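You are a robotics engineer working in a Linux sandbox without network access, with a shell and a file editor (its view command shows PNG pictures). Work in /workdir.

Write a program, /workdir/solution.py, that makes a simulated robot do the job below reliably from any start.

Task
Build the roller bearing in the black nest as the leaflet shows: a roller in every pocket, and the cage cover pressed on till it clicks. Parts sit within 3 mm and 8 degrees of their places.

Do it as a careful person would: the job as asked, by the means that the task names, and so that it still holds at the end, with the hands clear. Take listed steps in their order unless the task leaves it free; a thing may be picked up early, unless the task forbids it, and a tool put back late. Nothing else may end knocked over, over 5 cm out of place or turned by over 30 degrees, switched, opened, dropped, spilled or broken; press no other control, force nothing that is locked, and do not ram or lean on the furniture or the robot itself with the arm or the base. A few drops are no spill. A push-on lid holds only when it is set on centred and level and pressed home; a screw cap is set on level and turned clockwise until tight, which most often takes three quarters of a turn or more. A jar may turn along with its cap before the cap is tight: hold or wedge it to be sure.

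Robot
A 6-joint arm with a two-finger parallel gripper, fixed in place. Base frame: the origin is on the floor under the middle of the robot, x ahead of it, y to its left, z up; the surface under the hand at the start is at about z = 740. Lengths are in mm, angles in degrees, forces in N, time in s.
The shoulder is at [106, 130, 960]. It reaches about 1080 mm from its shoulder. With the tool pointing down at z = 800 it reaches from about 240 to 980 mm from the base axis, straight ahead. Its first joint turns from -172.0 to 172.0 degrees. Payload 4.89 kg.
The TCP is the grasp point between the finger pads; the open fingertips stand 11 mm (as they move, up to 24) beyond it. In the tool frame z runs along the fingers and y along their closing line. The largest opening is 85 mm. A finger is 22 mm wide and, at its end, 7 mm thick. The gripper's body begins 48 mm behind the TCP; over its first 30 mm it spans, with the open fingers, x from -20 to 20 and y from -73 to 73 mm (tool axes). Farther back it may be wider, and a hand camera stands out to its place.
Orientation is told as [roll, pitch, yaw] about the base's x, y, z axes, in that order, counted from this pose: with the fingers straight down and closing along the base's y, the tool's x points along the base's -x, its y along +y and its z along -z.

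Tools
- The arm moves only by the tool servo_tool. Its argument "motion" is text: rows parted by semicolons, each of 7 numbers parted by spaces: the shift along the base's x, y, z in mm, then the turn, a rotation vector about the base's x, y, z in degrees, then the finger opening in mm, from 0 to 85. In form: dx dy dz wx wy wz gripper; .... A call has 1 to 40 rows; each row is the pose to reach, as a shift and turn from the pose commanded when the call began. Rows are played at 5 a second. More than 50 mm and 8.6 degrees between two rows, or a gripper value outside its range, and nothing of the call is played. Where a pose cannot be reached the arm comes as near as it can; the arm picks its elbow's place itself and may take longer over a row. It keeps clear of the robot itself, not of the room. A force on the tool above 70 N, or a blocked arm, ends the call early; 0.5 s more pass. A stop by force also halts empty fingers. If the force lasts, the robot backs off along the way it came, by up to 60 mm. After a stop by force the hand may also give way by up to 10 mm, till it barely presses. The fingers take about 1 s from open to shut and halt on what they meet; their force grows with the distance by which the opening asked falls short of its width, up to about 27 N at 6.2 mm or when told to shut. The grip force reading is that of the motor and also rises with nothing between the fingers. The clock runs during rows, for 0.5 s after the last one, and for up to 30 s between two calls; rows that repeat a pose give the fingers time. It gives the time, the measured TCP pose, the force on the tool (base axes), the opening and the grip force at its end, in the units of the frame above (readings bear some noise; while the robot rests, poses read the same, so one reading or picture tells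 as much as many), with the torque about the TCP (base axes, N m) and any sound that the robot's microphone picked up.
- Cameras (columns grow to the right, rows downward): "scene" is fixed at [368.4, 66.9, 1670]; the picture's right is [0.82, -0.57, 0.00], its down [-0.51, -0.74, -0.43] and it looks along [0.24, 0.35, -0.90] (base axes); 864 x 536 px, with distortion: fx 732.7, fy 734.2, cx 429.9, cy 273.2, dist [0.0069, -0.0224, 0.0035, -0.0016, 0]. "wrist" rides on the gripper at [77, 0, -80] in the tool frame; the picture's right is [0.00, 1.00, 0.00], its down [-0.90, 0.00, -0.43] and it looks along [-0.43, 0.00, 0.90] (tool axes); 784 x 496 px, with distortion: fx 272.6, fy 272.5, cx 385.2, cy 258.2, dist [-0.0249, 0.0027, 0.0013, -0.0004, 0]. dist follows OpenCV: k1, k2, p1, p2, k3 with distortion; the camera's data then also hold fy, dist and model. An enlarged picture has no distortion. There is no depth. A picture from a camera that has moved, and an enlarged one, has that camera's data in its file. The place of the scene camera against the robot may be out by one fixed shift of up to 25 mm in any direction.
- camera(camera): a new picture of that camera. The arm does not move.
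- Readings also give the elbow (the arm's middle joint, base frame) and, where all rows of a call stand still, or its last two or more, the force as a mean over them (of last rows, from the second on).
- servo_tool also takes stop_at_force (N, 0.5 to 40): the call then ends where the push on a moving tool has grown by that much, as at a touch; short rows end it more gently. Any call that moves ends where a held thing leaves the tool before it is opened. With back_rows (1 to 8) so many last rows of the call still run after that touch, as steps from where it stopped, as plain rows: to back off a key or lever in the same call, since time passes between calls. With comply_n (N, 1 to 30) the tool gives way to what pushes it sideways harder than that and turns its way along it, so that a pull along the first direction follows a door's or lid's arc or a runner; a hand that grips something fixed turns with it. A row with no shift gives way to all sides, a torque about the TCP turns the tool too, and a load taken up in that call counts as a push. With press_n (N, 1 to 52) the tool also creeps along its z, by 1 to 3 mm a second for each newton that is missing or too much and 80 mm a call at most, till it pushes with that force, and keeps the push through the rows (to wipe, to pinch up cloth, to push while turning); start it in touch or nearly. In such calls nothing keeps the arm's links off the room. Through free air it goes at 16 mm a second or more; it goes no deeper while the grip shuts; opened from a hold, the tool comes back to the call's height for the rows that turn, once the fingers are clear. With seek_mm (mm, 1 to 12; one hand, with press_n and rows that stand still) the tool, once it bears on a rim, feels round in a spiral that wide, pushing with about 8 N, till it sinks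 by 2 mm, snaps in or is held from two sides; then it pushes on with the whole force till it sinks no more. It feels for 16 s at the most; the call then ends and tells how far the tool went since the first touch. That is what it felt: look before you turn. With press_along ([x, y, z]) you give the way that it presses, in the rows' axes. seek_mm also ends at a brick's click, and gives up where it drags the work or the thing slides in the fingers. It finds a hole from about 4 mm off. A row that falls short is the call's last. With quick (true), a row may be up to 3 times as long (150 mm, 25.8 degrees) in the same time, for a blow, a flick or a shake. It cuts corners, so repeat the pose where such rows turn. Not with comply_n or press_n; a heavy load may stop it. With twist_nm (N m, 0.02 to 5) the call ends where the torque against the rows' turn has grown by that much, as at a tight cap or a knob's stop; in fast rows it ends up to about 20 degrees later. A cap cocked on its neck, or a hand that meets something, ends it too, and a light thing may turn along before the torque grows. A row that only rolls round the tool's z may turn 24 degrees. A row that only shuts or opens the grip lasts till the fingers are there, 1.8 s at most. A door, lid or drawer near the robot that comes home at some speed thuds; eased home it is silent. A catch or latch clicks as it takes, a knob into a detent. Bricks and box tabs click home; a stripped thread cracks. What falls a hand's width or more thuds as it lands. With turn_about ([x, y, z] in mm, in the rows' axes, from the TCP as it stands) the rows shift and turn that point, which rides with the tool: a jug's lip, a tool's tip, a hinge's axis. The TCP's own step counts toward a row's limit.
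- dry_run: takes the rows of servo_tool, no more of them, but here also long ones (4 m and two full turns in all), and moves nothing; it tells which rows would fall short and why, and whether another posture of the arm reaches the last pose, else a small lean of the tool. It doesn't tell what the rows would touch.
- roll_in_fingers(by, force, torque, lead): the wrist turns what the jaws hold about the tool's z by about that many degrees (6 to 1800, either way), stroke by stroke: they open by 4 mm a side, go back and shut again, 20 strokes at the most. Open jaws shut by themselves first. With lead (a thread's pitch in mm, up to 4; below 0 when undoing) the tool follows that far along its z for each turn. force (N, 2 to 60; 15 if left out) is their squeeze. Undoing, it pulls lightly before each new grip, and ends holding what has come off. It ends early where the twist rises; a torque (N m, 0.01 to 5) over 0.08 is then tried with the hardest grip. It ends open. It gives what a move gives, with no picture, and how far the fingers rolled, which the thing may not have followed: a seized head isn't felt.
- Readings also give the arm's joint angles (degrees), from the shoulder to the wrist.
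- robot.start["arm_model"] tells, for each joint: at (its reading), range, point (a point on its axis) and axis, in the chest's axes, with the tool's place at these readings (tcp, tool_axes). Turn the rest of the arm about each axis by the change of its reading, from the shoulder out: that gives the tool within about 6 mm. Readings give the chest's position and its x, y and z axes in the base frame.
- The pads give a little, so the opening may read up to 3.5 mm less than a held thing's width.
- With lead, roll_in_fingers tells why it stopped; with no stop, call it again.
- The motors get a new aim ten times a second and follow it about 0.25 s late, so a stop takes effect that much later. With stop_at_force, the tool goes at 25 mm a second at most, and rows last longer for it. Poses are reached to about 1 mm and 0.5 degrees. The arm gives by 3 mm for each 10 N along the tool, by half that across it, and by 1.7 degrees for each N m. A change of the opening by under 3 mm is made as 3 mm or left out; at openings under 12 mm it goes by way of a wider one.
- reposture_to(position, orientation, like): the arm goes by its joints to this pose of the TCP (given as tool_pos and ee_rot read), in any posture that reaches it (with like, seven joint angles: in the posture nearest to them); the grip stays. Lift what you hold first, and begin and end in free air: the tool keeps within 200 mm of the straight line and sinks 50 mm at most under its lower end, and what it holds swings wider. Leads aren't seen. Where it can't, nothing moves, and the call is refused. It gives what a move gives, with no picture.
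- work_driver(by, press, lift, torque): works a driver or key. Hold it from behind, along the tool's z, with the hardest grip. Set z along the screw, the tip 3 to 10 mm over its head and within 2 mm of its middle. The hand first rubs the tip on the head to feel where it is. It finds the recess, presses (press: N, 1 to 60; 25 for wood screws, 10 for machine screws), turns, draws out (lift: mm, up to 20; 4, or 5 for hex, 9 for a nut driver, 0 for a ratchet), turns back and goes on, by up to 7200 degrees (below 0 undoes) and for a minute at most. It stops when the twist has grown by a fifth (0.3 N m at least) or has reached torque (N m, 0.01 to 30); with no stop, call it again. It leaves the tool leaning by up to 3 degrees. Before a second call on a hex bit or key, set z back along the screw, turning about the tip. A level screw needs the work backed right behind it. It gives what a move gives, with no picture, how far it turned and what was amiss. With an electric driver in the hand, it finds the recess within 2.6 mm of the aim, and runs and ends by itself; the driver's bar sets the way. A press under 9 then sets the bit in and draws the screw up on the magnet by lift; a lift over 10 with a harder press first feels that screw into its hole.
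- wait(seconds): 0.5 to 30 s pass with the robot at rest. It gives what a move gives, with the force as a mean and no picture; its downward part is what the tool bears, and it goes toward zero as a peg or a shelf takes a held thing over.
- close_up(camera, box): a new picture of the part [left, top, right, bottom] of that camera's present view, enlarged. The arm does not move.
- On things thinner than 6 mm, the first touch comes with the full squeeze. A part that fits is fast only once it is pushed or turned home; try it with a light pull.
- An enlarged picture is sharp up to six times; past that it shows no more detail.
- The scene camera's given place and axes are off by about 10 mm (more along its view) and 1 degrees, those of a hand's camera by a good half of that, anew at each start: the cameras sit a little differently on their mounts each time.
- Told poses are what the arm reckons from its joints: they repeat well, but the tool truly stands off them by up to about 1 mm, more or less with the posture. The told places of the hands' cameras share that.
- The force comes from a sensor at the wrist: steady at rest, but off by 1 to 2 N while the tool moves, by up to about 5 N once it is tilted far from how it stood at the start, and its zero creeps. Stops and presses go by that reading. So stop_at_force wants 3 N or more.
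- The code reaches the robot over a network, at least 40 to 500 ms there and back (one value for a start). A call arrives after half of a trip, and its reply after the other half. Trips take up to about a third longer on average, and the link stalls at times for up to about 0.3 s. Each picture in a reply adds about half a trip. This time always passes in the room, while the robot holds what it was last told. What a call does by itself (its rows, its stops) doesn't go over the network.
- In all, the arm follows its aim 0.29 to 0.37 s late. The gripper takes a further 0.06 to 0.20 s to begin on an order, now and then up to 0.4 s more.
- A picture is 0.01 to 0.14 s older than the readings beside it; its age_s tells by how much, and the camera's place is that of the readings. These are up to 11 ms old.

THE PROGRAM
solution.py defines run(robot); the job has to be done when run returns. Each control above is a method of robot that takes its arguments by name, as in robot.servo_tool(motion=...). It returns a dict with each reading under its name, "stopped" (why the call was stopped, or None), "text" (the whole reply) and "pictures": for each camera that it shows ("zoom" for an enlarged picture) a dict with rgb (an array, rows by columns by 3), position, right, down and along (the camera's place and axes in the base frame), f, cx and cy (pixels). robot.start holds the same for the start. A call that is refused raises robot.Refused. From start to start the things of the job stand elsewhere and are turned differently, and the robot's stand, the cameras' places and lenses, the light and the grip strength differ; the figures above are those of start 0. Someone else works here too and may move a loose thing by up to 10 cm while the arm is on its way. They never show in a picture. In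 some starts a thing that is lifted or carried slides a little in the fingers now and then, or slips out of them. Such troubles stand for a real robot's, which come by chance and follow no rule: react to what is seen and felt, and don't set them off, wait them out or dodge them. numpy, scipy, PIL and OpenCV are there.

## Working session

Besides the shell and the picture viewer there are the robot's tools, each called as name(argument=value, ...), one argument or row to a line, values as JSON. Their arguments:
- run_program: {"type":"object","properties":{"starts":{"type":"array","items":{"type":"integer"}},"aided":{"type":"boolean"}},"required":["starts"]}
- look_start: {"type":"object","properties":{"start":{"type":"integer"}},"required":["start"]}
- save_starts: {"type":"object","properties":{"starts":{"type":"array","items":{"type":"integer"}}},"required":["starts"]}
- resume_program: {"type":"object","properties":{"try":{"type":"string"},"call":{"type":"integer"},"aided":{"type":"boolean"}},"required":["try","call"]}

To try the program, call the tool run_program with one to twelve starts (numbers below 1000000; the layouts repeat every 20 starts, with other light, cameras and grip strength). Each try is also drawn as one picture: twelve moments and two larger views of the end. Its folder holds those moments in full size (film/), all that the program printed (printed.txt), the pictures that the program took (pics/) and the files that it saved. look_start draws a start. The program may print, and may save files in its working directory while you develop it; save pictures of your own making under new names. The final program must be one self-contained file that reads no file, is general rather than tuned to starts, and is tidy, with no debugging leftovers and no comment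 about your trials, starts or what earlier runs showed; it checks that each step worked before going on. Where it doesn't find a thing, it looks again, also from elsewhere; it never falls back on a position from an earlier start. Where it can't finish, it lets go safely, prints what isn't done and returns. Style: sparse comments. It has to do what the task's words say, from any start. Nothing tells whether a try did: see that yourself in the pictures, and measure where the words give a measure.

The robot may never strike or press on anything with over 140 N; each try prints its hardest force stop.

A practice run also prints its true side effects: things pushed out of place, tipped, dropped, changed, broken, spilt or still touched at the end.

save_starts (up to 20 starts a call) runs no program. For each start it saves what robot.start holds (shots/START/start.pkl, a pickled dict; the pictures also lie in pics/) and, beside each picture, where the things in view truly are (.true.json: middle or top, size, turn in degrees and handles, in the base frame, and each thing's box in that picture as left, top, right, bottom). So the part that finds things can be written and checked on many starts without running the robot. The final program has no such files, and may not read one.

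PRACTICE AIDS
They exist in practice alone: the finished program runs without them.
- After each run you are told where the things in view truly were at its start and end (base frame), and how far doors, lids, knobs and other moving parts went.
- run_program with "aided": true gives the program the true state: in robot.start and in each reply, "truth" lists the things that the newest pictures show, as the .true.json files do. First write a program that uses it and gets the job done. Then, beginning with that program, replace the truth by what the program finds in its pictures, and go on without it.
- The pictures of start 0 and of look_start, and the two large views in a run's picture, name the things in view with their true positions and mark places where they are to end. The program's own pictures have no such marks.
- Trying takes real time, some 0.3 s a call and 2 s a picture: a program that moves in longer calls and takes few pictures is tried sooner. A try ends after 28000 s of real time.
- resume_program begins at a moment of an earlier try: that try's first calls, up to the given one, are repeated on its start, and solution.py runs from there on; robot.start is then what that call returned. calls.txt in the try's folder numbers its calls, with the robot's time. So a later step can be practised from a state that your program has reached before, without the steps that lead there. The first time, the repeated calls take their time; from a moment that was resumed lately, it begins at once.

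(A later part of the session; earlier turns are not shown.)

run_program(
  starts=[4],
  aided=true,
)

```text
start 4: the program ran to its end; ended at 121 s after 88 calls; force stops 0; side effects: none; picture: runs/003_start4/film.png
truly, at the start (base frame, mm): outer ring middle [412.0, 580.0, 753.0], turned 78.0 degrees; inner ring middle [428.0, 370.0, 753.0], turned 70.0 degrees; brass cage middle [672.0, 479.0, 752.0], turned 21.0 degrees; steel roller middle [440.0, 478.0, 750.0], turned 148.0 degrees; steel roller middle [714.0, 396.0, 750.0], turned -132.0 degrees; steel roller middle [699.0, 156.0, 750.0], turned 174.0 degrees; steel roller middle [544.0, 456.0, 750.0], turned 150.0 degrees; steel roller middle [606.0, 80.0, 750.0], turned 0.0 degrees; steel roller middle [434.0, 313.0, 750.0], turned 40.0 degrees; steel roller middle [488.0, 244.0, 750.0], turned 54.0 degrees; steel roller middle [482.0, 461.0, 750.0], turned 55.0 degrees; steel roller middle [731.0, 307.0, 750.0], turned 141.0 degrees; brass cage cover middle [614.0, 592.0, 760.0], turned -119.0 degrees; bearing nest middle [587.0, 360.0, 761.0], turned -90.0 degrees; ring pedestal middle [614.0, 592.0, 750.0], turned -119.0 degrees; roller holder middle [607.0, 170.0, 747.0], turned -90.0 degrees
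truly, at the end (base frame, mm): inner ring middle [428.0, 370.0, 753.0], turned 70.0 degrees; brass cage middle [672.0, 479.0, 752.0], turned 21.0 degrees; steel roller middle [699.0, 156.0, 750.0], turned 174.0 degrees; steel roller middle [606.0, 80.0, 750.0], turned 0.0 degrees; steel roller middle [434.0, 313.0, 750.0], turned 40.0 degrees; steel roller middle [488.0, 244.0, 750.0], turned 54.0 degrees; steel roller middle [731.0, 307.0, 750.0], turned 141.0 degrees; brass cage cover middle [614.0, 592.0, 760.0], turned -119.0 degrees; roller holder middle [607.0, 170.0, 747.0], turned -90.0 degrees; bearing nest middle [587.0, 360.0, 761.0], turned -90.0 degrees
.4 -0.5] [-0.2, -0.2, 120.0] [0.0, -0.3, -0.5]
[ 0.  -0.3  0.1] [-0.1 -0.3  0.1] [0.1, 0.2, -59.9] [0.0, -0.2, -0.3]
[0.2 0.  0.2] [0.2 0.  0.2] [-0.2, -0.1, -119.7] [0.0, -0.3, -0.7]
[-0.3  0.1 -0.2] [-0.4  0.3 -0.1] [0.2, 0.0, -0.2] [-0.3, -0.1, -0.3]
[0.  0.5 0.4] [ 0.2  0.3 -0.1] [-0.2, -0.1, 0.2] [-0.2, 0.1, -0.9]
85 85.0 0.0
72 72.5 0.0
58 58.5 0.1
37 37.1 0.1
24 24.6 0.1
12 12.5 0.1
0 0.0 26.0
touch 0 0.0 [437.0, 110.0, 763.8] [0.3, 0.1, 0.5] stopped in row 14: the force on the tool changed by as much as was asked; the commanded pose now lies on the row's line, as far along as the tool got
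    [437.0, 110.0, 763.8] [0.1, 0.1, 0.4]
touch 12 12.1 [437.0, 110.2, 764.2] [-0.2, 0.0, 0.4] stopped in row 13: the force on the tool changed by as much as was asked; the commanded pose now lies on the row's line, as far along as the tool got
    [437.0, 110.1, 764.2] [0.1, 0.3, 0.0]
touch 24 24.2 [437.2, 110.2, 763.8] [0.3, -0.1, 0.3] stopped in row 14: the force on the tool changed by as much as was asked; the commanded pose now lies on the row's line, as far along as the tool got
    [437.2, 110.2, 763.8] [0.3, 0.0, -0.1]
touch 37 36.7 [437.0, 110.3, 763.0] [0.3, 0.1, 0.6] stopped in row 14: the force on the tool changed by as much as was asked; the commanded pose now lies on the row's line, as far along as the tool got
    [437.0, 110.3, 763.0] [-0.1, -0.4, 0.3]
touch 58 58.1 [436.9, 110.7, 759.6] [0.1, 0.0, 0.4] stopped in row 18: the force on the tool changed by as much as was asked; the commanded pose now lies on the row's line, as far along as the tool got
    [436.9, 110.7, 759.6] [0.2, 0.3, 0.3]
touch 72 72.2 [437.2, 110.6, 755.7] [0.2, 0.5, 1.1] stopped in row 23: the force on the tool changed by as much as was asked; the commanded pose now lies on the row's line, as far along as the tool got
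    [437.2, 110.5, 755.8] [0.5, 0.0, 0.8]
touch 85 85.0 [437.3, 110.4, 751.1] [-0.1, 0.6, 0.8] stopped in row 27: the force on the tool changed by as much as was asked; the commanded pose now lies on the row's line, as far along as the tool got
    [437.3, 110.4, 751.2] [0.0, 0.6, 0.7]
time_s: 120.0
tool_pos: [437.3, 110.4, 751.2]
ee_rot: [0.2, -0.2, -0.2]
contact_force: [0.0, 0.6, 0.7]
mean force: [-0.11, 0.68, 0.86]
torque: [-0.04, 0.01, 0.02]
finger_gap: 85.0
finger_force: 0.0
joint angles: [-3.8, 18.9, 0.0, 141.6, 160.6, 89.8, -3.5]
elbow: [197.0, -2.0, 1362.0]
chest position: [0.1, -0.1, 960.2]
chest axes: [[1.0, 0.0, 0.0], [0.0, 1.0, 0.0], [0.0, 0.0, 1.0]]
```

```bash
cd /workdir; head -8 runs/003_start4/printed.txt; cat > mont.py <<'EOF'
import sys,cv2,numpy as np
def mont(files,out='v/a.png',cols=2,w=864):
    ims=[]
    for f in files:
        im=cv2.imread(f) if isinstance(f,str) else f
        h=int(w*0.625)
        s=min(w/im.shape[1],h/im.shape[0])
        im=cv2.resize(im,None,fx=s,fy=s,interpolation=cv2.INTER_AREA)
        c=np.zeros((h,w,3),np.uint8); c[:im.shape[0],:im.shape[1]]=im[:h,:w]
        if isinstance(f,str): cv2.putText(c,'/'.join(f.split('/')[-2:]),(4,14),0,.45,(0,255,255),1)
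        ims.append(c)
    while len(ims)%cols: ims.append(np.zeros_like(ims[0]))
    cv2.imwrite(out,np.vstack([np.hstack(ims[i:i+cols]) for i in range(0,len(ims),cols)]))
if __name__=='__main__':
    mont(sys.argv[4:],sys.argv[1],int(sys.argv[2]),int(sys.argv[3]))
EOF
R=runs/003_start4; python3 mont.py v/a.png 2 784 $R/high.png $R/nest0.png $R/nest2.png $R/nestfull.png; python3 mont.py v/b.png 3 600 $R/outer_ring?.png $R/inner_ring?.png $R/brass_cage?.png $R/brass_cage_cover?.png $R/steel_roller0.png
```

```text
[0.  0.1 0.4] [0.  0.2 0.5] [0.0, 0.0, 0.1] [0.1, -0.2, 0.1]
[ 0.   0.2 -0.6] [ 0.   0.2 -0.6] [0.1, 0.0, 60.0] [0.3, 0.0, -0.4]
[-0.5  0.1  0.6] [ 0.5 -0.4 -0.5] [-0.2, -0.2, 120.0] [0.0, -0.3, -0.5]
[ 0.  -0.3  0.1] [-0.1 -0.3  0.1] [0.1, 0.2, -59.9] [0.0, -0.2, -0.3]
[0.2 0.  0.2] [0.2 0.  0.2] [-0.2, -0.1, -119.7] [0.0, -0.3, -0.7]
[-0.3  0.1 -0.2] [-0.4  0.3 -0.1] [0.2, 0.0, -0.2] [-0.3, -0.1, -0.3]
[0.  0.5 0.4] [ 0.2  0.3 -0.1] [-0.2, -0.1, 0.2] [-0.2, 0.1, -0.9]
85 85.0 0.0
```

View /workdir/v/a.png

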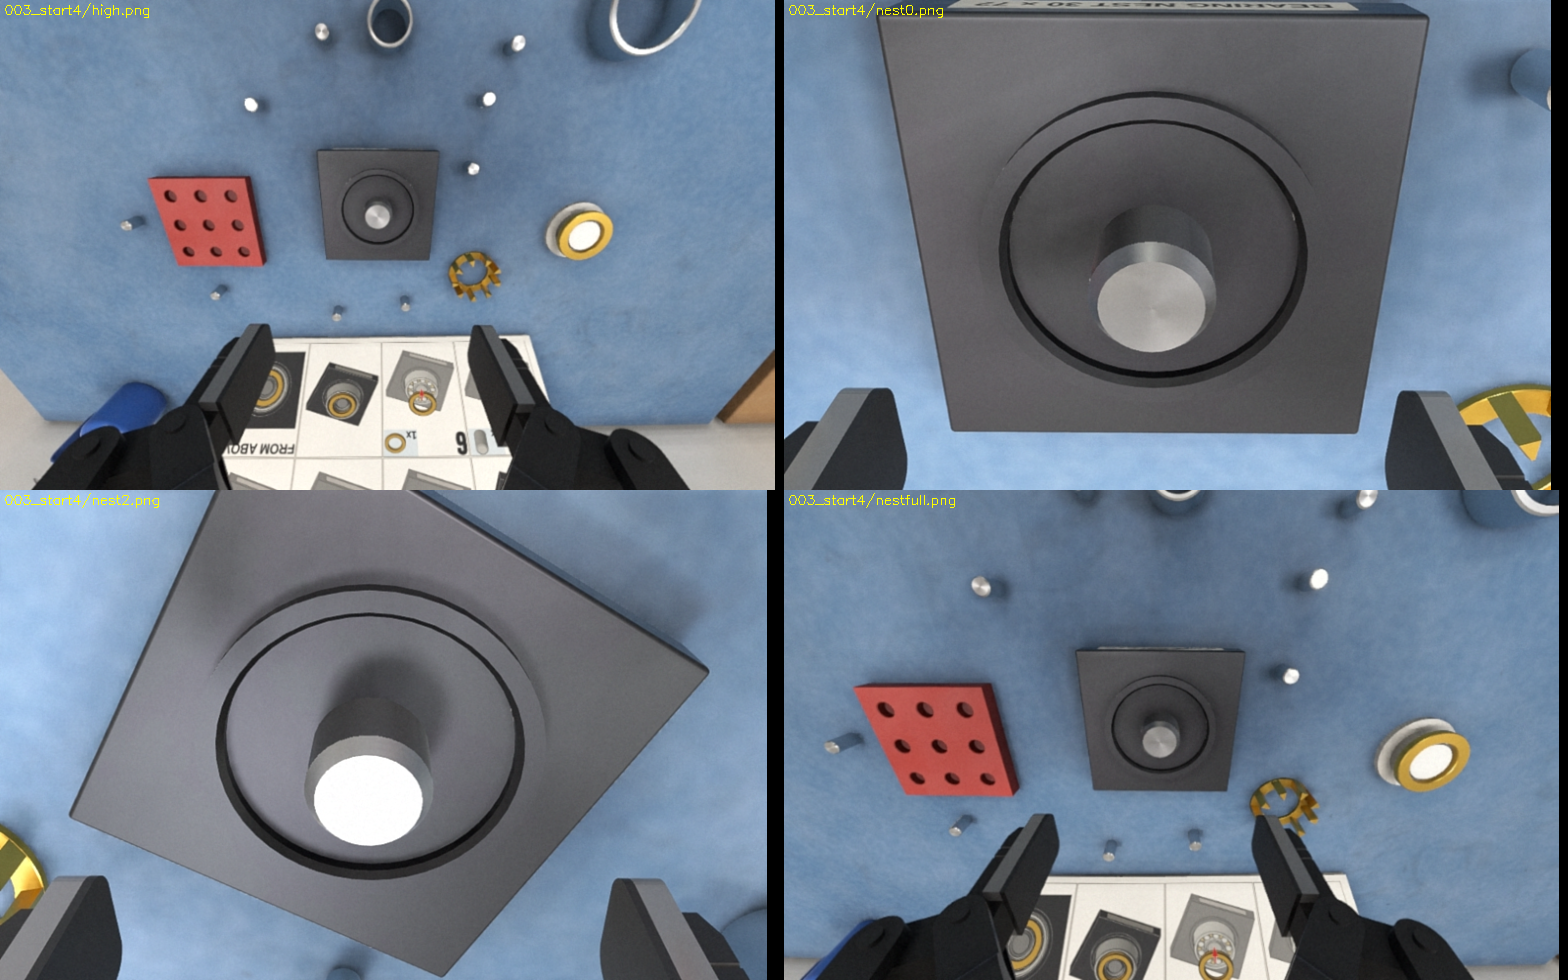

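View /workdir/v/b.png

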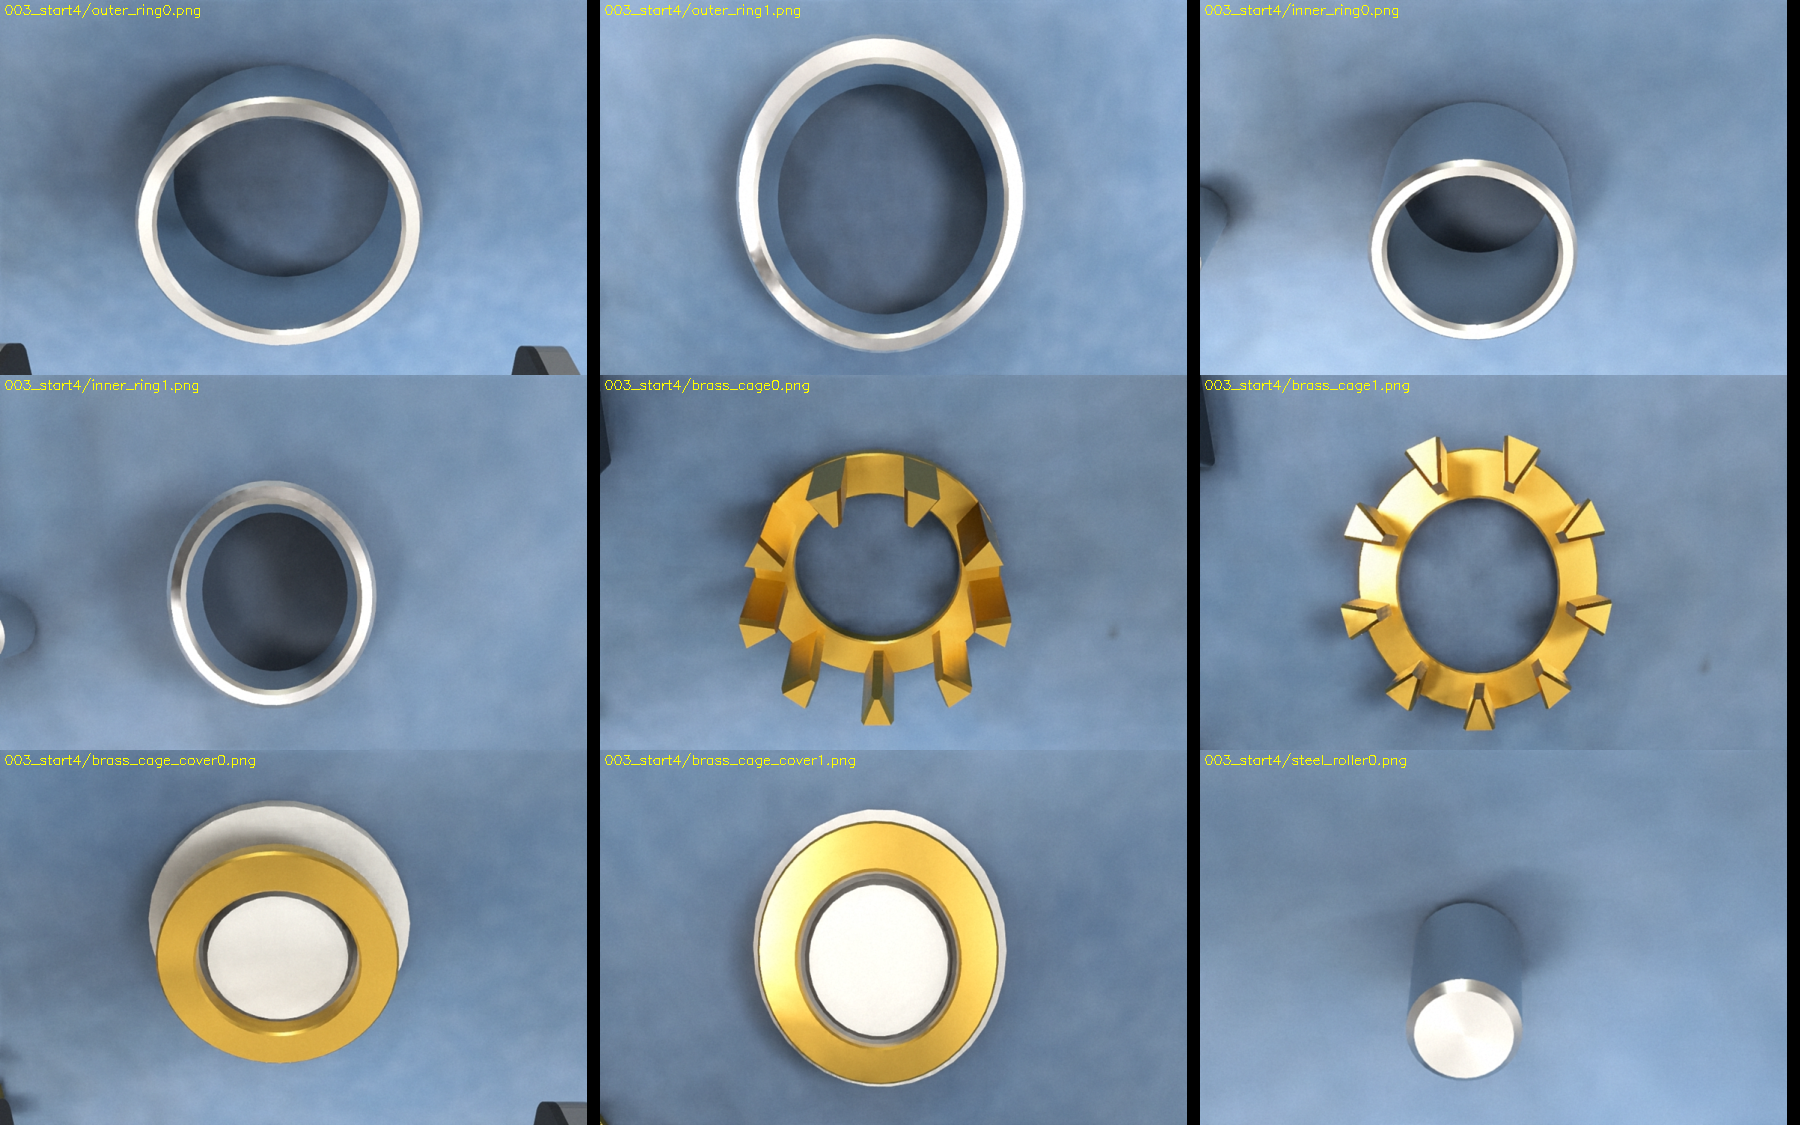

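```bash
cd /workdir; R=runs/003_start4; python3 mont.py v/a.png 3 600 $R/g85.png $R/g12.png $R/g0.png $R/gz72.png $R/gz58.png $R/gz37.png $R/gz24.png $R/gz12.png $R/gz0.png; python3 -c "
import pickle,numpy as np
np.set_printoptions(precision=4,suppress=True,linewidth=200)
for q in pickle.load(open('runs/003_start4/log.pkl','rb')):
    R=q['R']; print(q['name'],R.T@(q['position']-q['p']),R.T@q['along'],R.T@q['right'],q['f'],q['cx'],q['cy'])
"
```

```text
high [ 77.5406  -0.4649 -79.9648] [-0.4305  0.0002  0.9026] [0.0004 1.     0.0001] 272.6 385.2 258.2
nest0 [ 77.3004  -0.1651 -79.7   ] [-0.4302 -0.0001  0.9027] [0.0007 1.     0.0004] 681.8 393.4 222.4
nest1 [ 77.3371   0.2911 -79.7996] [-0.43    0.0001  0.9029] [0.0012 0.9999 0.0005] 678.5 394.8 221.4
nest2 [ 76.9189   0.4126 -79.7709] [-0.4295  0.0016  0.9031] [ 0.001   1.0001 -0.0014] 682.1 392.2 219.8
nest3 [ 77.1757  -0.7109 -80.0325] [-0.4309  0.0002  0.9024] [0.0013 0.9999 0.0004] 681.8 393.4 222.4
nest4 [ 76.5638  -0.6286 -80.032 ] [-0.4305  0.0008  0.9026] [-0.0001  1.     -0.001 ] 681.8 393.4 222.4
nest5 [ 77.1988  -0.192  -79.5012] [-0.4306 -0.0004  0.9026] [0.0005 1.     0.0007] 622.9 395.7 334.0
nest6 [ 77.2617  -0.4085 -79.834 ] [-0.4299  0.0004  0.9029] [0.0012 1.     0.    ] 865.7 394.0 314.1
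nestfull [ 77.2619  -0.4081 -79.734 ] [-0.4299  0.0004  0.9029] [0.0012 1.     0.    ] 272.6 385.2 258.2
outer_ring0 [ 77.2378  -0.5037 -79.7653] [-0.4294  0.0016  0.9032] [ 0.0011  1.     -0.0013] 866.2 392.3 237.1
outer_ring1 [ 77.1815  -0.1526 -79.9321] [-0.4305 -0.0005  0.9026] [0.0009 1.     0.001 ] 692.3 389.4 590.7
inner_ring0 [ 77.4419  -0.3326 -80.0433] [-0.4292 -0.002   0.9033] [0.0002 1.     0.0022] 1251.0 404.4 240.2
inner_ring1 [ 77.2787  -0.0296 -79.7309] [-0.4302 -0.0002  0.9028] [0.0006 1.     0.0004] 988.1 392.2 727.3
brass_cage0 [ 77.1807  -0.4973 -79.2311] [-0.4304  0.0008  0.9026] [ 0.0004  1.     -0.0007] 1048.0 396.5 243.9
brass_cage1 [ 77.5208  -0.5507 -79.9697] [-0.4315  0.0008  0.9021] [ 0.0003  1.     -0.0007] 821.8 389.1 649.8
brass_cage_cover0 [ 77.2624  -0.4298 -80.035 ] [-0.4295  0.0011  0.9031] [ 0.0013  1.     -0.0006] 932.4 397.7 227.6
brass_cage_cover1 [ 77.1415  -0.1915 -80.0659] [-0.43   -0.0001  0.9029] [0.001  1.     0.0006] 734.9 392.2 607.0
steel_roller0 [ 77.0601  -0.3042 -79.9346] [-0.4295 -0.0009  0.9032] [0.0012 1.     0.0017] 2199.5 401.6 252.3
steel_roller1 [ 77.3189  -0.3098 -79.6957] [-0.4305  0.0002  0.9026] [0.0008 1.     0.0003] 1759.1 383.0 1092.4
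g85 [ 77.3396  -0.1296 -80.1655] [-0.4304  0.0003  0.9027] [0.0006 1.     0.    ] 272.6 385.2 258.2
gz85 [ 77.3396  -0.1296 -80.1655] [-0.4304  0.0002  0.9027] [0.0006 1.     0.    ] 518.0 393.0 109.7
g72 [ 77.3396  -0.1296 -80.1655] [-0.4304  0.0003  0.9027] [0.0006 1.     0.    ] 272.6 385.2 258.2
gz72 [ 77.3396  -0.1296 -80.1655] [-0.4304  0.0003  0.9027] [0.0006 1.     0.    ] 589.5 393.3 89.6
g58 [ 77.3396  -0.1296 -80.1655] [-0.4304  0.0003  0.9027] [0.0006 1.     0.    ] 272.6 385.2 258.2
gz58 [ 77.3396  -0.1296 -80.1655] [-0.4304  0.0002  0.9027] [0.0005 1.     0.    ] 690.4 393.5 64.1
g37 [ 77.3396  -0.1296 -80.1655] [-0.4304  0.0003  0.9027] [0.0005 1.     0.    ] 272.6 385.2 258.2
gz37 [ 77.3396  -0.1296 -80.1655] [-0.4304  0.0003  0.9027] [0.0006 1.     0.    ] 929.0 394.2 0.8
g24 [ 77.3396  -0.1296 -80.1655] [-0.4304  0.0002  0.9027] [0.0006 1.     0.    ] 272.6 385.2 258.2
gz24 [ 77.3397  -0.1294 -80.2655] [-0.4304  0.0003  0.9027] [0.0006 1.     0.    ] 1141.4 394.7 -57.8
g12 [ 77.3396  -0.1296 -80.1655] [-0.4304  0.0002  0.9027] [0.0005 1.     0.    ] 272.6 385.2 258.2
gz12 [ 77.3396  -0.1296 -80.1655] [-0.4304  0.0003  0.9027] [0.0006 1.     0.    ] 1141.4 394.7 -57.8
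g0 [ 77.3396  -0.1296 -80.1655] [-0.4304  0.0002  0.9027] [0.0005 1.     0.    ] 272.6 385.2 258.2
gz0 [ 77.3396  -0.1296 -80.1655] [-0.4304  0.0003  0.9027] [0.0006 1.     0.    ] 1141.4 394.7 -57.8
```

View /workdir/v/a.png

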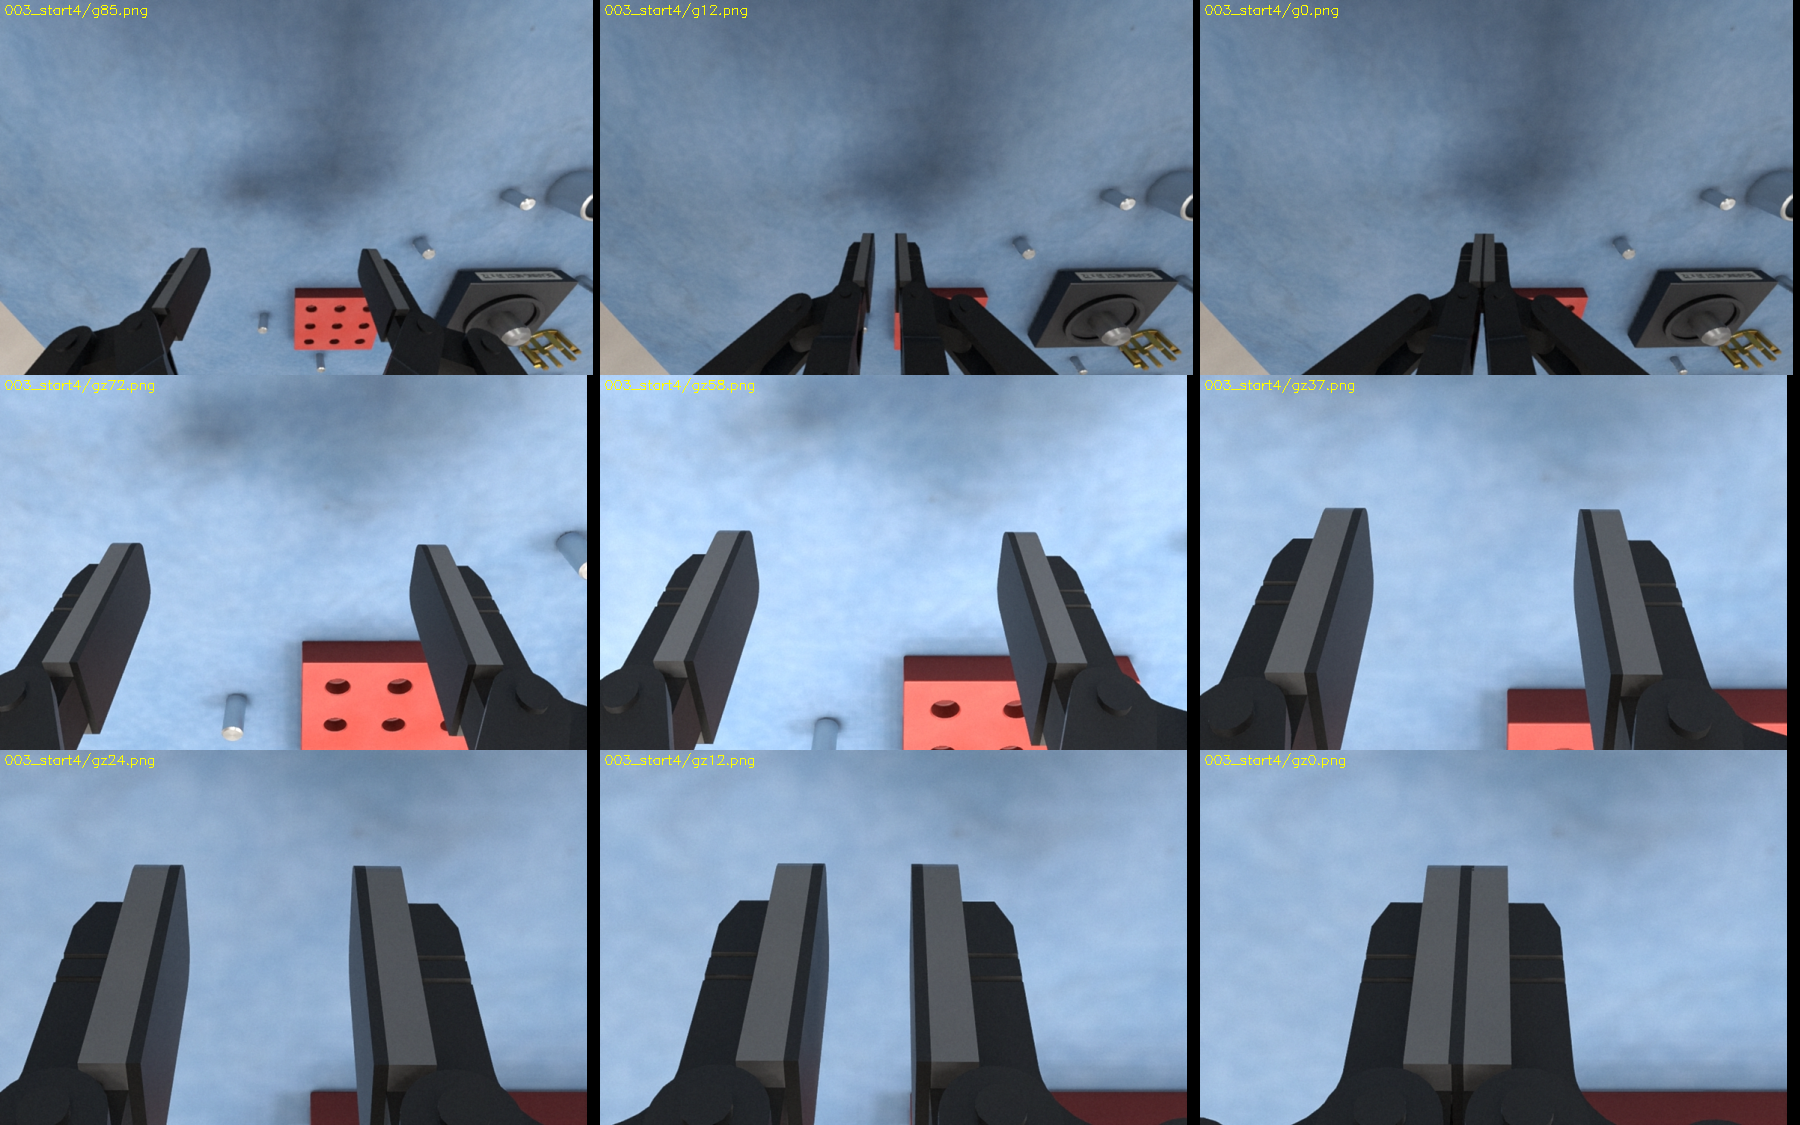

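```bash
cd /workdir; cat > geo.py <<'EOF'
import numpy as np, cv2, pickle
from scipy.spatial.transform import Rotation as Ro
from scipy.optimize import least_squares
from scipy.ndimage import gaussian_filter1d
np.set_printoptions(precision=3,suppress=True,linewidth=200)
def load(run):
    L={}
    for q in pickle.load(open(run+'/log.pkl','rb')):
        q['rgb']=cv2.imread(run+'/'+q['name']+'.png')[...,::-1].copy(); L[q['name']]=q
    return L
def pose(q,cal=np.zeros(6)):
    A=np.array([q['right'],q['down'],q['along']]); u,_,vt=np.linalg.svd(A); A=u@vt
    return q['position']+A.T@cal[:3], Ro.from_rotvec(cal[3:],degrees=True).as_matrix()@A
def proj(q,CA,X):
    C,A=CA; d=(np.asarray(X)-C)@A.T; x=d[...,0]/d[...,2]; y=d[...,1]/d[...,2]
    if 'dist' in q:
        k1,k2,p1,p2,k3=q['dist']; r=x*x+y*y; s=1+r*(k1+r*(k2+r*k3))
        x,y=x*s+2*p1*x*y+p2*(r+2*x*x), y*s+p1*(r+2*y*y)+2*p2*x*y
    return np.stack([q['f']*x+q['cx'],q.get('fy',q['f'])*y+q['cy']],-1)
def samp(img,uv):
    return cv2.remap(img,uv[...,0].astype('f'),uv[...,1].astype('f'),cv2.INTER_LINEAR,borderMode=cv2.BORDER_REPLICATE)
def rect(q,CA,c,half,res):
    g=np.arange(-half,half+res/2,res); x,y=np.meshgrid(g,-g)
    X=np.stack([c[0]+x,c[1]+y,c[2]+0*x],-1)
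    return samp(q['rgb'],proj(q,CA,X))
def edge(q,CA,P,N,reach,pol=0,sig=1.0):
    t=np.linspace(-reach,reach,41)
    uv=proj(q,CA,P[:,None]+N[:,None]*t[None,:,None])
    if 'F' not in q: q['F']=cv2.GaussianBlur(q['rgb'].astype('f'),(0,0),sig)
    s=samp(q['F'],uv); g=np.gradient(s,axis=1)
    m=np.linalg.norm(g,axis=2) if pol==0 else np.maximum(g.mean(2)*pol,0)
    m=gaussian_filter1d(m,1.2,axis=1)
    k=m[:,1:-1].argmax(1)+1; i=np.arange(len(P))
    a,b,c=m[i,k-1],m[i,k],m[i,k+1]
    o=np.clip(.5*(a-c)/np.minimum(a-2*b+c,-1e-6),-.5,.5)
    tt=t[k]+o*(t[1]-t[0]); p=proj(q,CA,P+N*tt[:,None])
    T=np.cross(N,[0,0,1.]); tg=proj(q,CA,P+T*.1)-proj(q,CA,P); n=np.stack([tg[:,1],-tg[:,0]],-1); n/=np.linalg.norm(n,axis=1)[:,None]
    h,w=q['rgb'].shape[:2]
    ok=(p[:,0]>4)&(p[:,0]<w-5)&(p[:,1]>4)&(p[:,1]<h-5)&(b>=a)&(b>=c)
    return p,n,ok,b/(t[1]-t[0])
def circ(c,r,n=90):
    a=np.arange(n)*2*np.pi/n; N=np.stack([np.cos(a),np.sin(a),0*a],-1); return np.array(c)+r*N,N
def square(c,h,yaw,n=30):
    P=[];N=[]
    for k in range(4):
        a=np.radians(yaw+90*k); u=np.array([np.cos(a),np.sin(a),0]); v=np.array([-u[1],u[0],0])
        P.append(np.array(c)+h*u+np.linspace(-.9*h,.9*h,n)[:,None]*v); N.append(np.tile(u,(n,1)))
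    return np.vstack(P),np.vstack(N)
EOF
cat > t1.py <<'EOF'
from geo import *
L=load('runs/003_start4'); V=[L['nest%d'%i] for i in range(7)]
# params: cal6, x,y,yaw, half, zplate, rpost
x=np.array([0,0,0,0,0,0,587,360,0,60,757,12.])
def model(x): return [square([x[6],x[7],x[10]],x[9],x[8]),circ([x[6],x[7],783],x[11])]
for it,reach in enumerate([8,6,4,2,1,1,.7]):
    obs=[]
    for q in V:
        CA=pose(q,x[:6]); o=[]
        for j,(P,N) in enumerate(model(x)):
            p,n,ok,s=edge(q,CA,P,N,reach if j==0 else min(reach,4),pol=1 if j==0 else -1)
            if j==0: ok&=((P-CA[0])*N).sum(1)>3
            o.append((p,n,ok))
        obs.append(o)
    def res(x):
        r=[]
        for q,o in zip(V,obs):
            CA=pose(q,x[:6])
            for (P,N),(p,n,ok) in zip(model(x),o): r.append(((proj(q,CA,P)-p)*n).sum(1)[ok])
        return np.concatenate(r)
    s=least_squares(res,x,loss='cauchy',f_scale=max(1,reach)); x=s.x; print(x,np.median(abs(s.fun)))
np.save('cal4.npy',x)
# per view camera shift
for q,o in zip(V,obs):
    def res(d):
        CA=pose(q,x[:6]+d)
        return np.concatenate([((proj(q,CA,P)-p)*n).sum(1)[ok] for (P,N),(p,n,ok) in zip(model(x),o)])
    s=least_squares(res,np.zeros(6),loss='cauchy',f_scale=.5); CA=pose(q,x[:6]+s.x); C0=pose(q,x[:6])
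    print(q['name'],s.x,np.median(abs(s.fun)),'cam in tool',q['R'].T@(CA[0]-q['p']), 'told',q['R'].T@(C0[0]-q['p']))
ims=[]
for q,o in zip(V,obs):
    im=q['rgb'][...,::-1].copy()
    for p,n,ok in o:
        for u in p[ok]: cv2.circle(im,tuple(u.round().astype(int)),1,(0,0,255),-1)
    ims.append(im)
from mont import mont; mont(ims[:4],'v/a.png',2,784)
EOF
python3 t1.py
```

```text
[  1.334  -6.796 -11.569   1.539  -0.58   -0.879 586.465 359.992  -0.947  60.816 767.941  12.762] 2.442089988942757
[  3.268  -6.225 -12.462   1.023  -0.179  -0.461 586.32  360.02   -0.705  62.023 765.494  13.384] 1.638252600891133
[  3.552  -6.732 -12.121   1.003  -0.12   -0.092 586.332 360.004  -0.333  62.077 764.618  14.067] 1.5462702082650794
[  3.702  -5.92   -6.548   0.926  -0.045   0.224 586.282 359.911  -0.032  60.197 764.768  14.256] 0.4584628649702921
[  3.903  -5.773  -5.145   0.842   0.018   0.215 586.277 359.901  -0.048  59.906 764.222  14.392] 0.3647374394079125
[  3.92   -5.976  -4.634   0.833   0.023   0.199 586.276 359.908  -0.064  59.902 763.663  14.592] 0.3368758909361448
[  3.891  -6.102  -4.433   0.829   0.012   0.221 586.277 359.905  -0.044  59.932 763.343  14.708] 0.3159986154281121
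nest0 [-0.221  0.014 -0.209 -0.048 -0.04  -0.028] 0.2338207325362133 cam in tool [ 84.796   3.5   -81.269] told [ 84.719   3.721 -81.075]
nest1 [ 0.415 -0.428  0.223  0.168  0.107  0.068] 0.1706822466287086 cam in tool [ 85.049   4.587 -80.79 ] told [ 84.757   4.173 -81.176]
nest2 [-0.181  0.114 -0.105 -0.02  -0.041  0.007] 0.1376334703126024 cam in tool [ 84.28    4.113 -81.302] told [ 84.337   4.295 -81.159]
nest3 [-0.24   0.058  0.189 -0.028 -0.11  -0.045] 0.18614768049827715 cam in tool [ 84.463   2.931 -81.256] told [ 84.598   3.171 -81.401]
nest4 [ 0.259  0.173  0.228 -0.038  0.066  0.031] 0.1705322226673895 cam in tool [ 83.725   3.521 -81.279] told [ 83.979   3.262 -81.41 ]
nest5 [-0.044  0.088 -0.006 -0.063 -0.013 -0.021] 0.22629774847090173 cam in tool [ 84.54    3.653 -80.916] told [ 84.617   3.697 -80.872]
nest6 [-0.234 -0.047 -0.15   0.016 -0.055 -0.044] 0.2156320593270873 cam in tool [ 84.788   3.239 -81.328] told [ 84.682   3.474 -81.213]
```

```bash
cd /workdir; cat > t2.py <<'EOF'
from geo import *
L=load('runs/003_start4'); V=[L['nest%d'%i] for i in range(7)]
x=np.load('cal4.npy')
ims=[rect(q,pose(q,x[:6]),[x[6],x[7],783],20,.1)[...,::-1] for q in V[:4]]+[cv2.resize(rect(q,pose(q,x[:6]),[x[6],x[7],760],70,.35)[...,::-1],(401,401)) for q in V[:4]]
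cv2.imwrite('v/a.png',np.vstack([np.hstack(ims[:4]),np.hstack(ims[4:])]))
EOF
python3 t2.py
```

```text
(no output)
```

View /workdir/v/a.png

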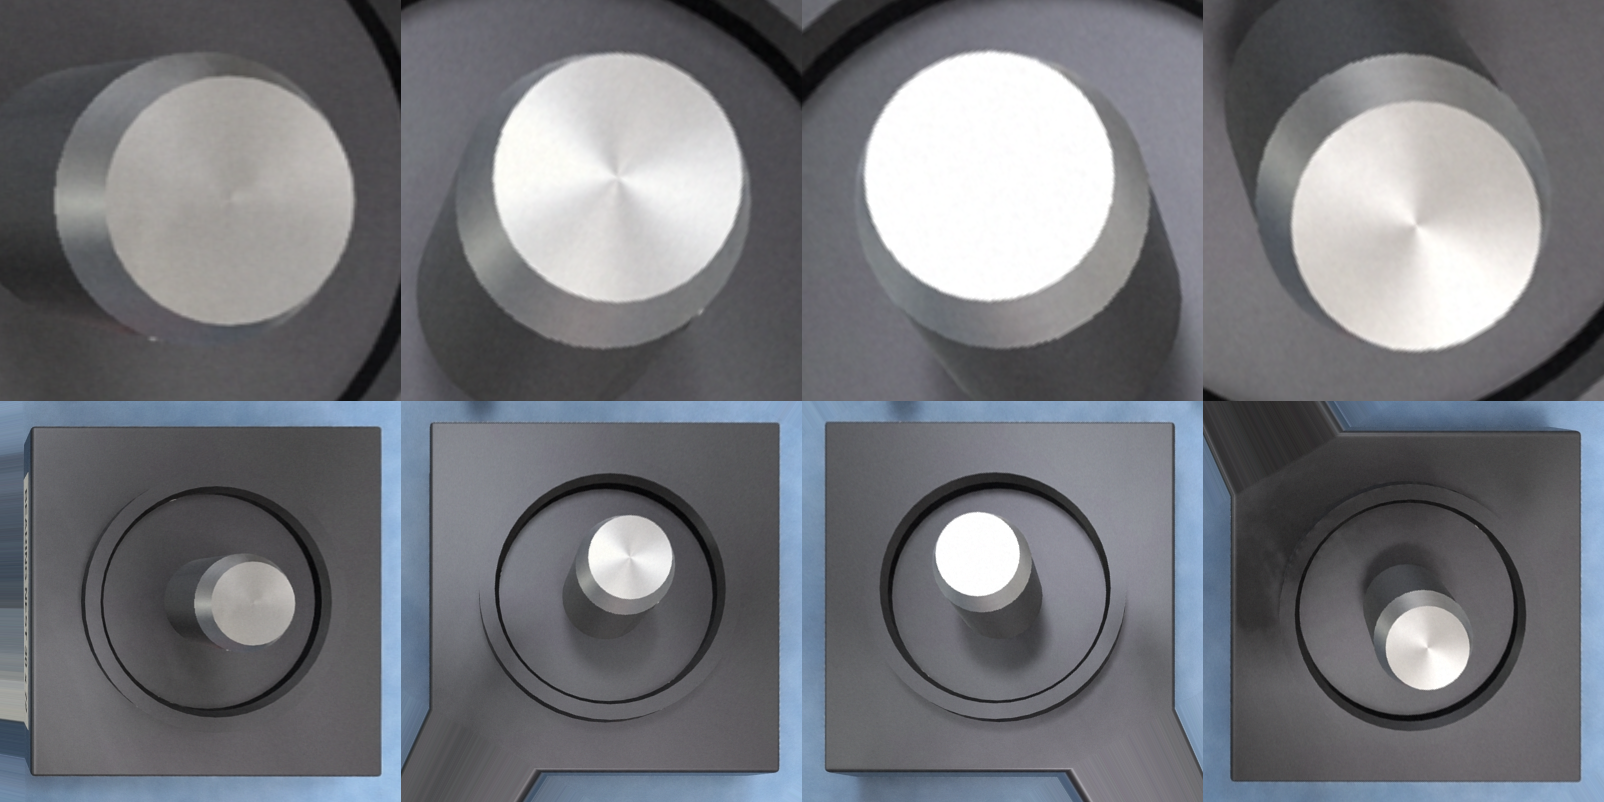

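```bash
cd /workdir; cat > t1.py <<'EOF'
from geo import *
L=load('runs/003_start4'); V=[L['nest%d'%i] for i in range(7)]
x=np.array([3.891-0,-6.102+2.0,-4.433+4.2,0.829,0.012,0.221,586.277,359.905,0,59.932,758.6,12.,14.7,778.3])
def model(x): return [square([x[6],x[7],x[10]],x[9],x[8]),circ([x[6],x[7],783],x[11]),circ([x[6],x[7],x[13]],x[12])]
for it,reach in enumerate([1.5,1,1,.7,.5,.5]):
    obs=[]
    for q in V:
        CA=pose(q,x[:6]); o=[]
        for j,(P,N) in enumerate(model(x)):
            p,n,ok,s=edge(q,CA,P,N,reach,pol=1 if j==0 else -1)
            if j==0: ok&=((P-CA[0])*N).sum(1)>3
            if j==2: ok&=((P-CA[0])*N).sum(1)<10
            o.append((p,n,ok))
        obs.append(o)
    def res(x):
        r=[]
        for q,o in zip(V,obs):
            CA=pose(q,x[:6])
            for (P,N),(p,n,ok) in zip(model(x),o): r.append(((proj(q,CA,P)-p)*n).sum(1)[ok])
        return np.concatenate(r)
    s=least_squares(res,x,loss='cauchy',f_scale=max(1,reach)); x=s.x; print(x,np.median(abs(s.fun)))
np.save('cal4.npy',x)
for q,o in zip(V,obs):
    def res(d):
        CA=pose(q,x[:6]+d)
        return np.concatenate([((proj(q,CA,P)-p)*n).sum(1)[ok] for (P,N),(p,n,ok) in zip(model(x),o)])
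    s=least_squares(res,np.zeros(6),loss='cauchy',f_scale=.5); CA=pose(q,x[:6]+s.x); C0=pose(q,x[:6])
    print(q['name'],s.x,np.median(abs(s.fun)),'cam in tool',q['R'].T@(CA[0]-q['p']), 'told',q['R'].T@(C0[0]-q['p']))
ims=[]
for n,c,h,z in [('outer_ring',(412,580),40,767),('inner_ring',(428,370),22,767),('brass_cage',(672,479),33,764),('brass_cage_cover',(614,592),36,763)]:
    for j in '01':
        q=L[n+j]; ims.append(rect(q,pose(q,x[:6]),[*c,z],h,h/225)[:450,:450,::-1])
cv2.imwrite('v/a.png',np.vstack([np.hstack(ims[0::2]),np.hstack(ims[1::2])]))
EOF
python3 t1.py
```

```text
[  3.751  -4.     -0.206   0.901  -0.041   0.129 586.327 359.954  -0.122  60.747 758.184  12.518  13.979 777.692] 1.7417358733109594
[  3.784  -4.424  -0.412   1.037  -0.018   0.126 586.324 359.937  -0.117  60.565 758.775  12.621  13.432 776.447] 1.3037975857641046
[  3.784  -4.671  -0.429   1.107   0.002   0.022 586.33  359.907  -0.226  60.415 759.154  12.718  12.953 775.377] 1.2909902537716351
[  3.83   -4.541  -0.229   1.06    0.029  -0.073 586.322 359.885  -0.352  60.331 759.21   12.713  12.46  774.42 ] 1.0510508442906206
[  3.858  -4.961  -0.752   1.206   0.044  -0.146 586.298 359.879  -0.42   60.398 759.448  12.711  12.265 774.057] 0.930333553636496
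[  3.878  -5.141  -1.002   1.285   0.036  -0.092 586.305 359.908  -0.354  60.352 759.808  12.679  12.076 773.732] 0.9242996943846712
nest0 [ 0.409  0.336  0.176 -0.123  0.113  0.096] 0.723405891378641 cam in tool [ 81.996   4.119 -78.377] told [ 82.375   3.709 -78.392]
nest1 [-0.335  0.214 -0.237 -0.101 -0.141 -0.051] 0.8430187231432651 cam in tool [ 82.322   3.828 -78.798] told [ 82.414   4.162 -78.492]
nest2 [ 1.078  0.552 -0.36  -0.214  0.39   0.006] 0.8367561723357864 cam in tool [ 81.653   5.365 -79.037] told [ 81.995   4.288 -78.473]
nest3 [ 0.208 -0.537  0.215  0.217  0.115 -0.007] 0.9705301676508777 cam in tool [ 82.643   3.368 -78.295] told [ 82.251   3.16  -78.72 ]
nest4 [-0.74  -0.219  0.05   0.095 -0.274 -0.021] 0.8792171103380847 cam in tool [ 81.81    2.512 -78.587] told [ 81.634   3.252 -78.727]
nest5 [ 0.253  0.253  0.119 -0.112  0.084  0.029] 0.6621403984081378 cam in tool [ 81.993   3.937 -78.191] told [ 82.272   3.683 -78.19 ]
nest6 [ 0.488  1.042  0.014 -0.257  0.124  0.009] 0.7646955809970397 cam in tool [ 81.392   3.953 -78.964] told [ 82.338   3.464 -78.529]
```

View /workdir/v/a.png

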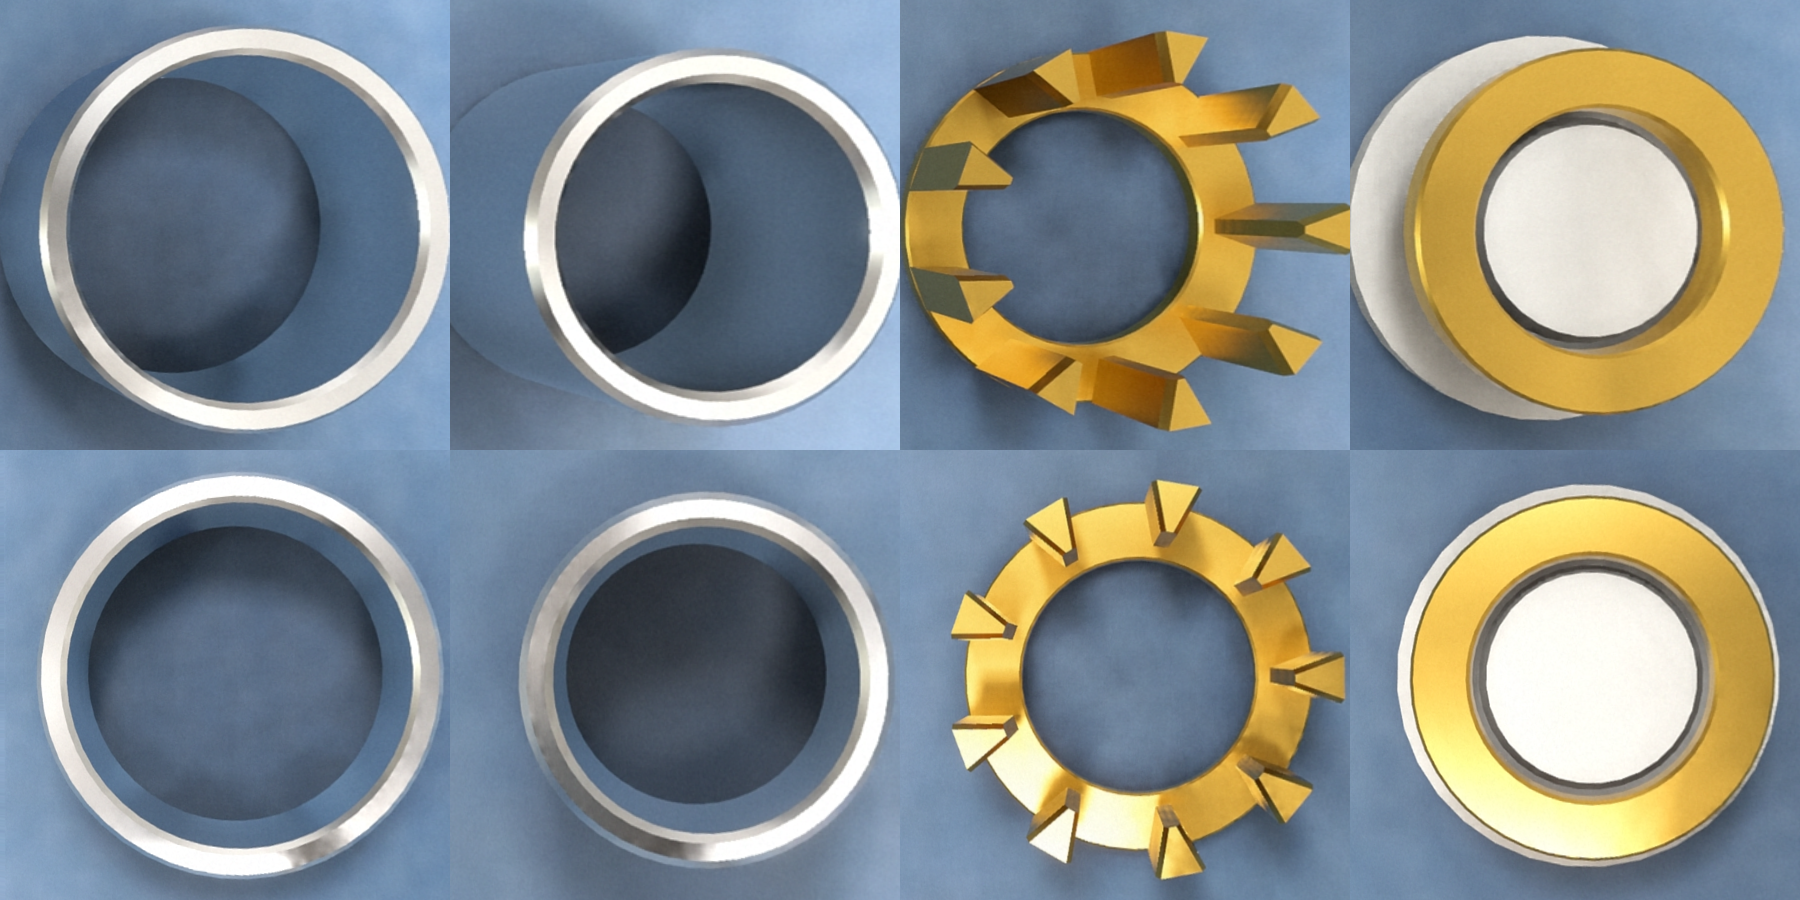

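```bash
cd /workdir; sed -i 's/-6.102+2.0/-6.102-2.0/' t1.py; python3 t1.py
```

```text
[  3.898  -8.008  -1.021   0.852   0.01    0.265 586.285 359.897  -0.     60.054 759.169  12.081  14.762 778.861] 0.23930357537128502
[  3.896  -8.01   -1.043   0.853   0.01    0.277 586.283 359.894   0.014  60.055 759.186  12.084  14.78  778.91 ] 0.24535403132263167
[  3.891  -8.02   -1.048   0.856   0.008   0.276 586.283 359.894   0.014  60.058 759.181  12.086  14.781 778.908] 0.2512013909324119
[  3.878  -8.013  -1.05    0.854   0.004   0.284 586.283 359.893   0.023  60.054 759.192  12.087  14.776 778.902] 0.24824450502788664
[  3.869  -8.002  -1.012   0.85    0.001   0.285 586.286 359.893   0.026  60.05  759.173  12.081  14.764 778.882] 0.26574019284916206
[  3.905  -8.014  -1.017   0.857   0.012   0.26  586.285 359.894   0.     60.04  759.203  12.083  14.758 778.864] 0.28208866007346806
nest0 [-0.205 -0.022 -0.191 -0.036 -0.028 -0.043] 0.19923414814339746 cam in tool [ 85.077   3.529 -77.332] told [ 84.975   3.734 -77.169]
nest1 [ 0.246 -0.321  0.179  0.134  0.063  0.077] 0.18694616538246794 cam in tool [ 85.228   4.43  -76.971] told [ 85.015   4.185 -77.27 ]
nest2 [-0.138  0.153 -0.128 -0.04  -0.03  -0.018] 0.15687001976470438 cam in tool [ 84.513   4.176 -77.434] told [ 84.597   4.314 -77.253]
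nest3 [-0.171  0.112  0.195 -0.038 -0.087 -0.029] 0.13835736869888834 cam in tool [ 84.665   3.013 -77.368] told [ 84.851   3.183 -77.495]
nest4 [ 0.173  0.207  0.176 -0.053  0.038  0.009] 0.15130263496248458 cam in tool [ 83.971   3.453 -77.434] told [ 84.234   3.28  -77.504]
nest5 [-0.011  0.15   0.014 -0.074 -0.004 -0.004] 0.1680100355275182 cam in tool [ 84.73    3.697 -77.018] told [ 84.872   3.708 -76.966]
nest6 [-0.182 -0.017 -0.262  0.011 -0.048 -0.031] 0.18622289925345592 cam in tool [ 85.067   3.305 -77.536] told [ 84.939   3.487 -77.307]
```

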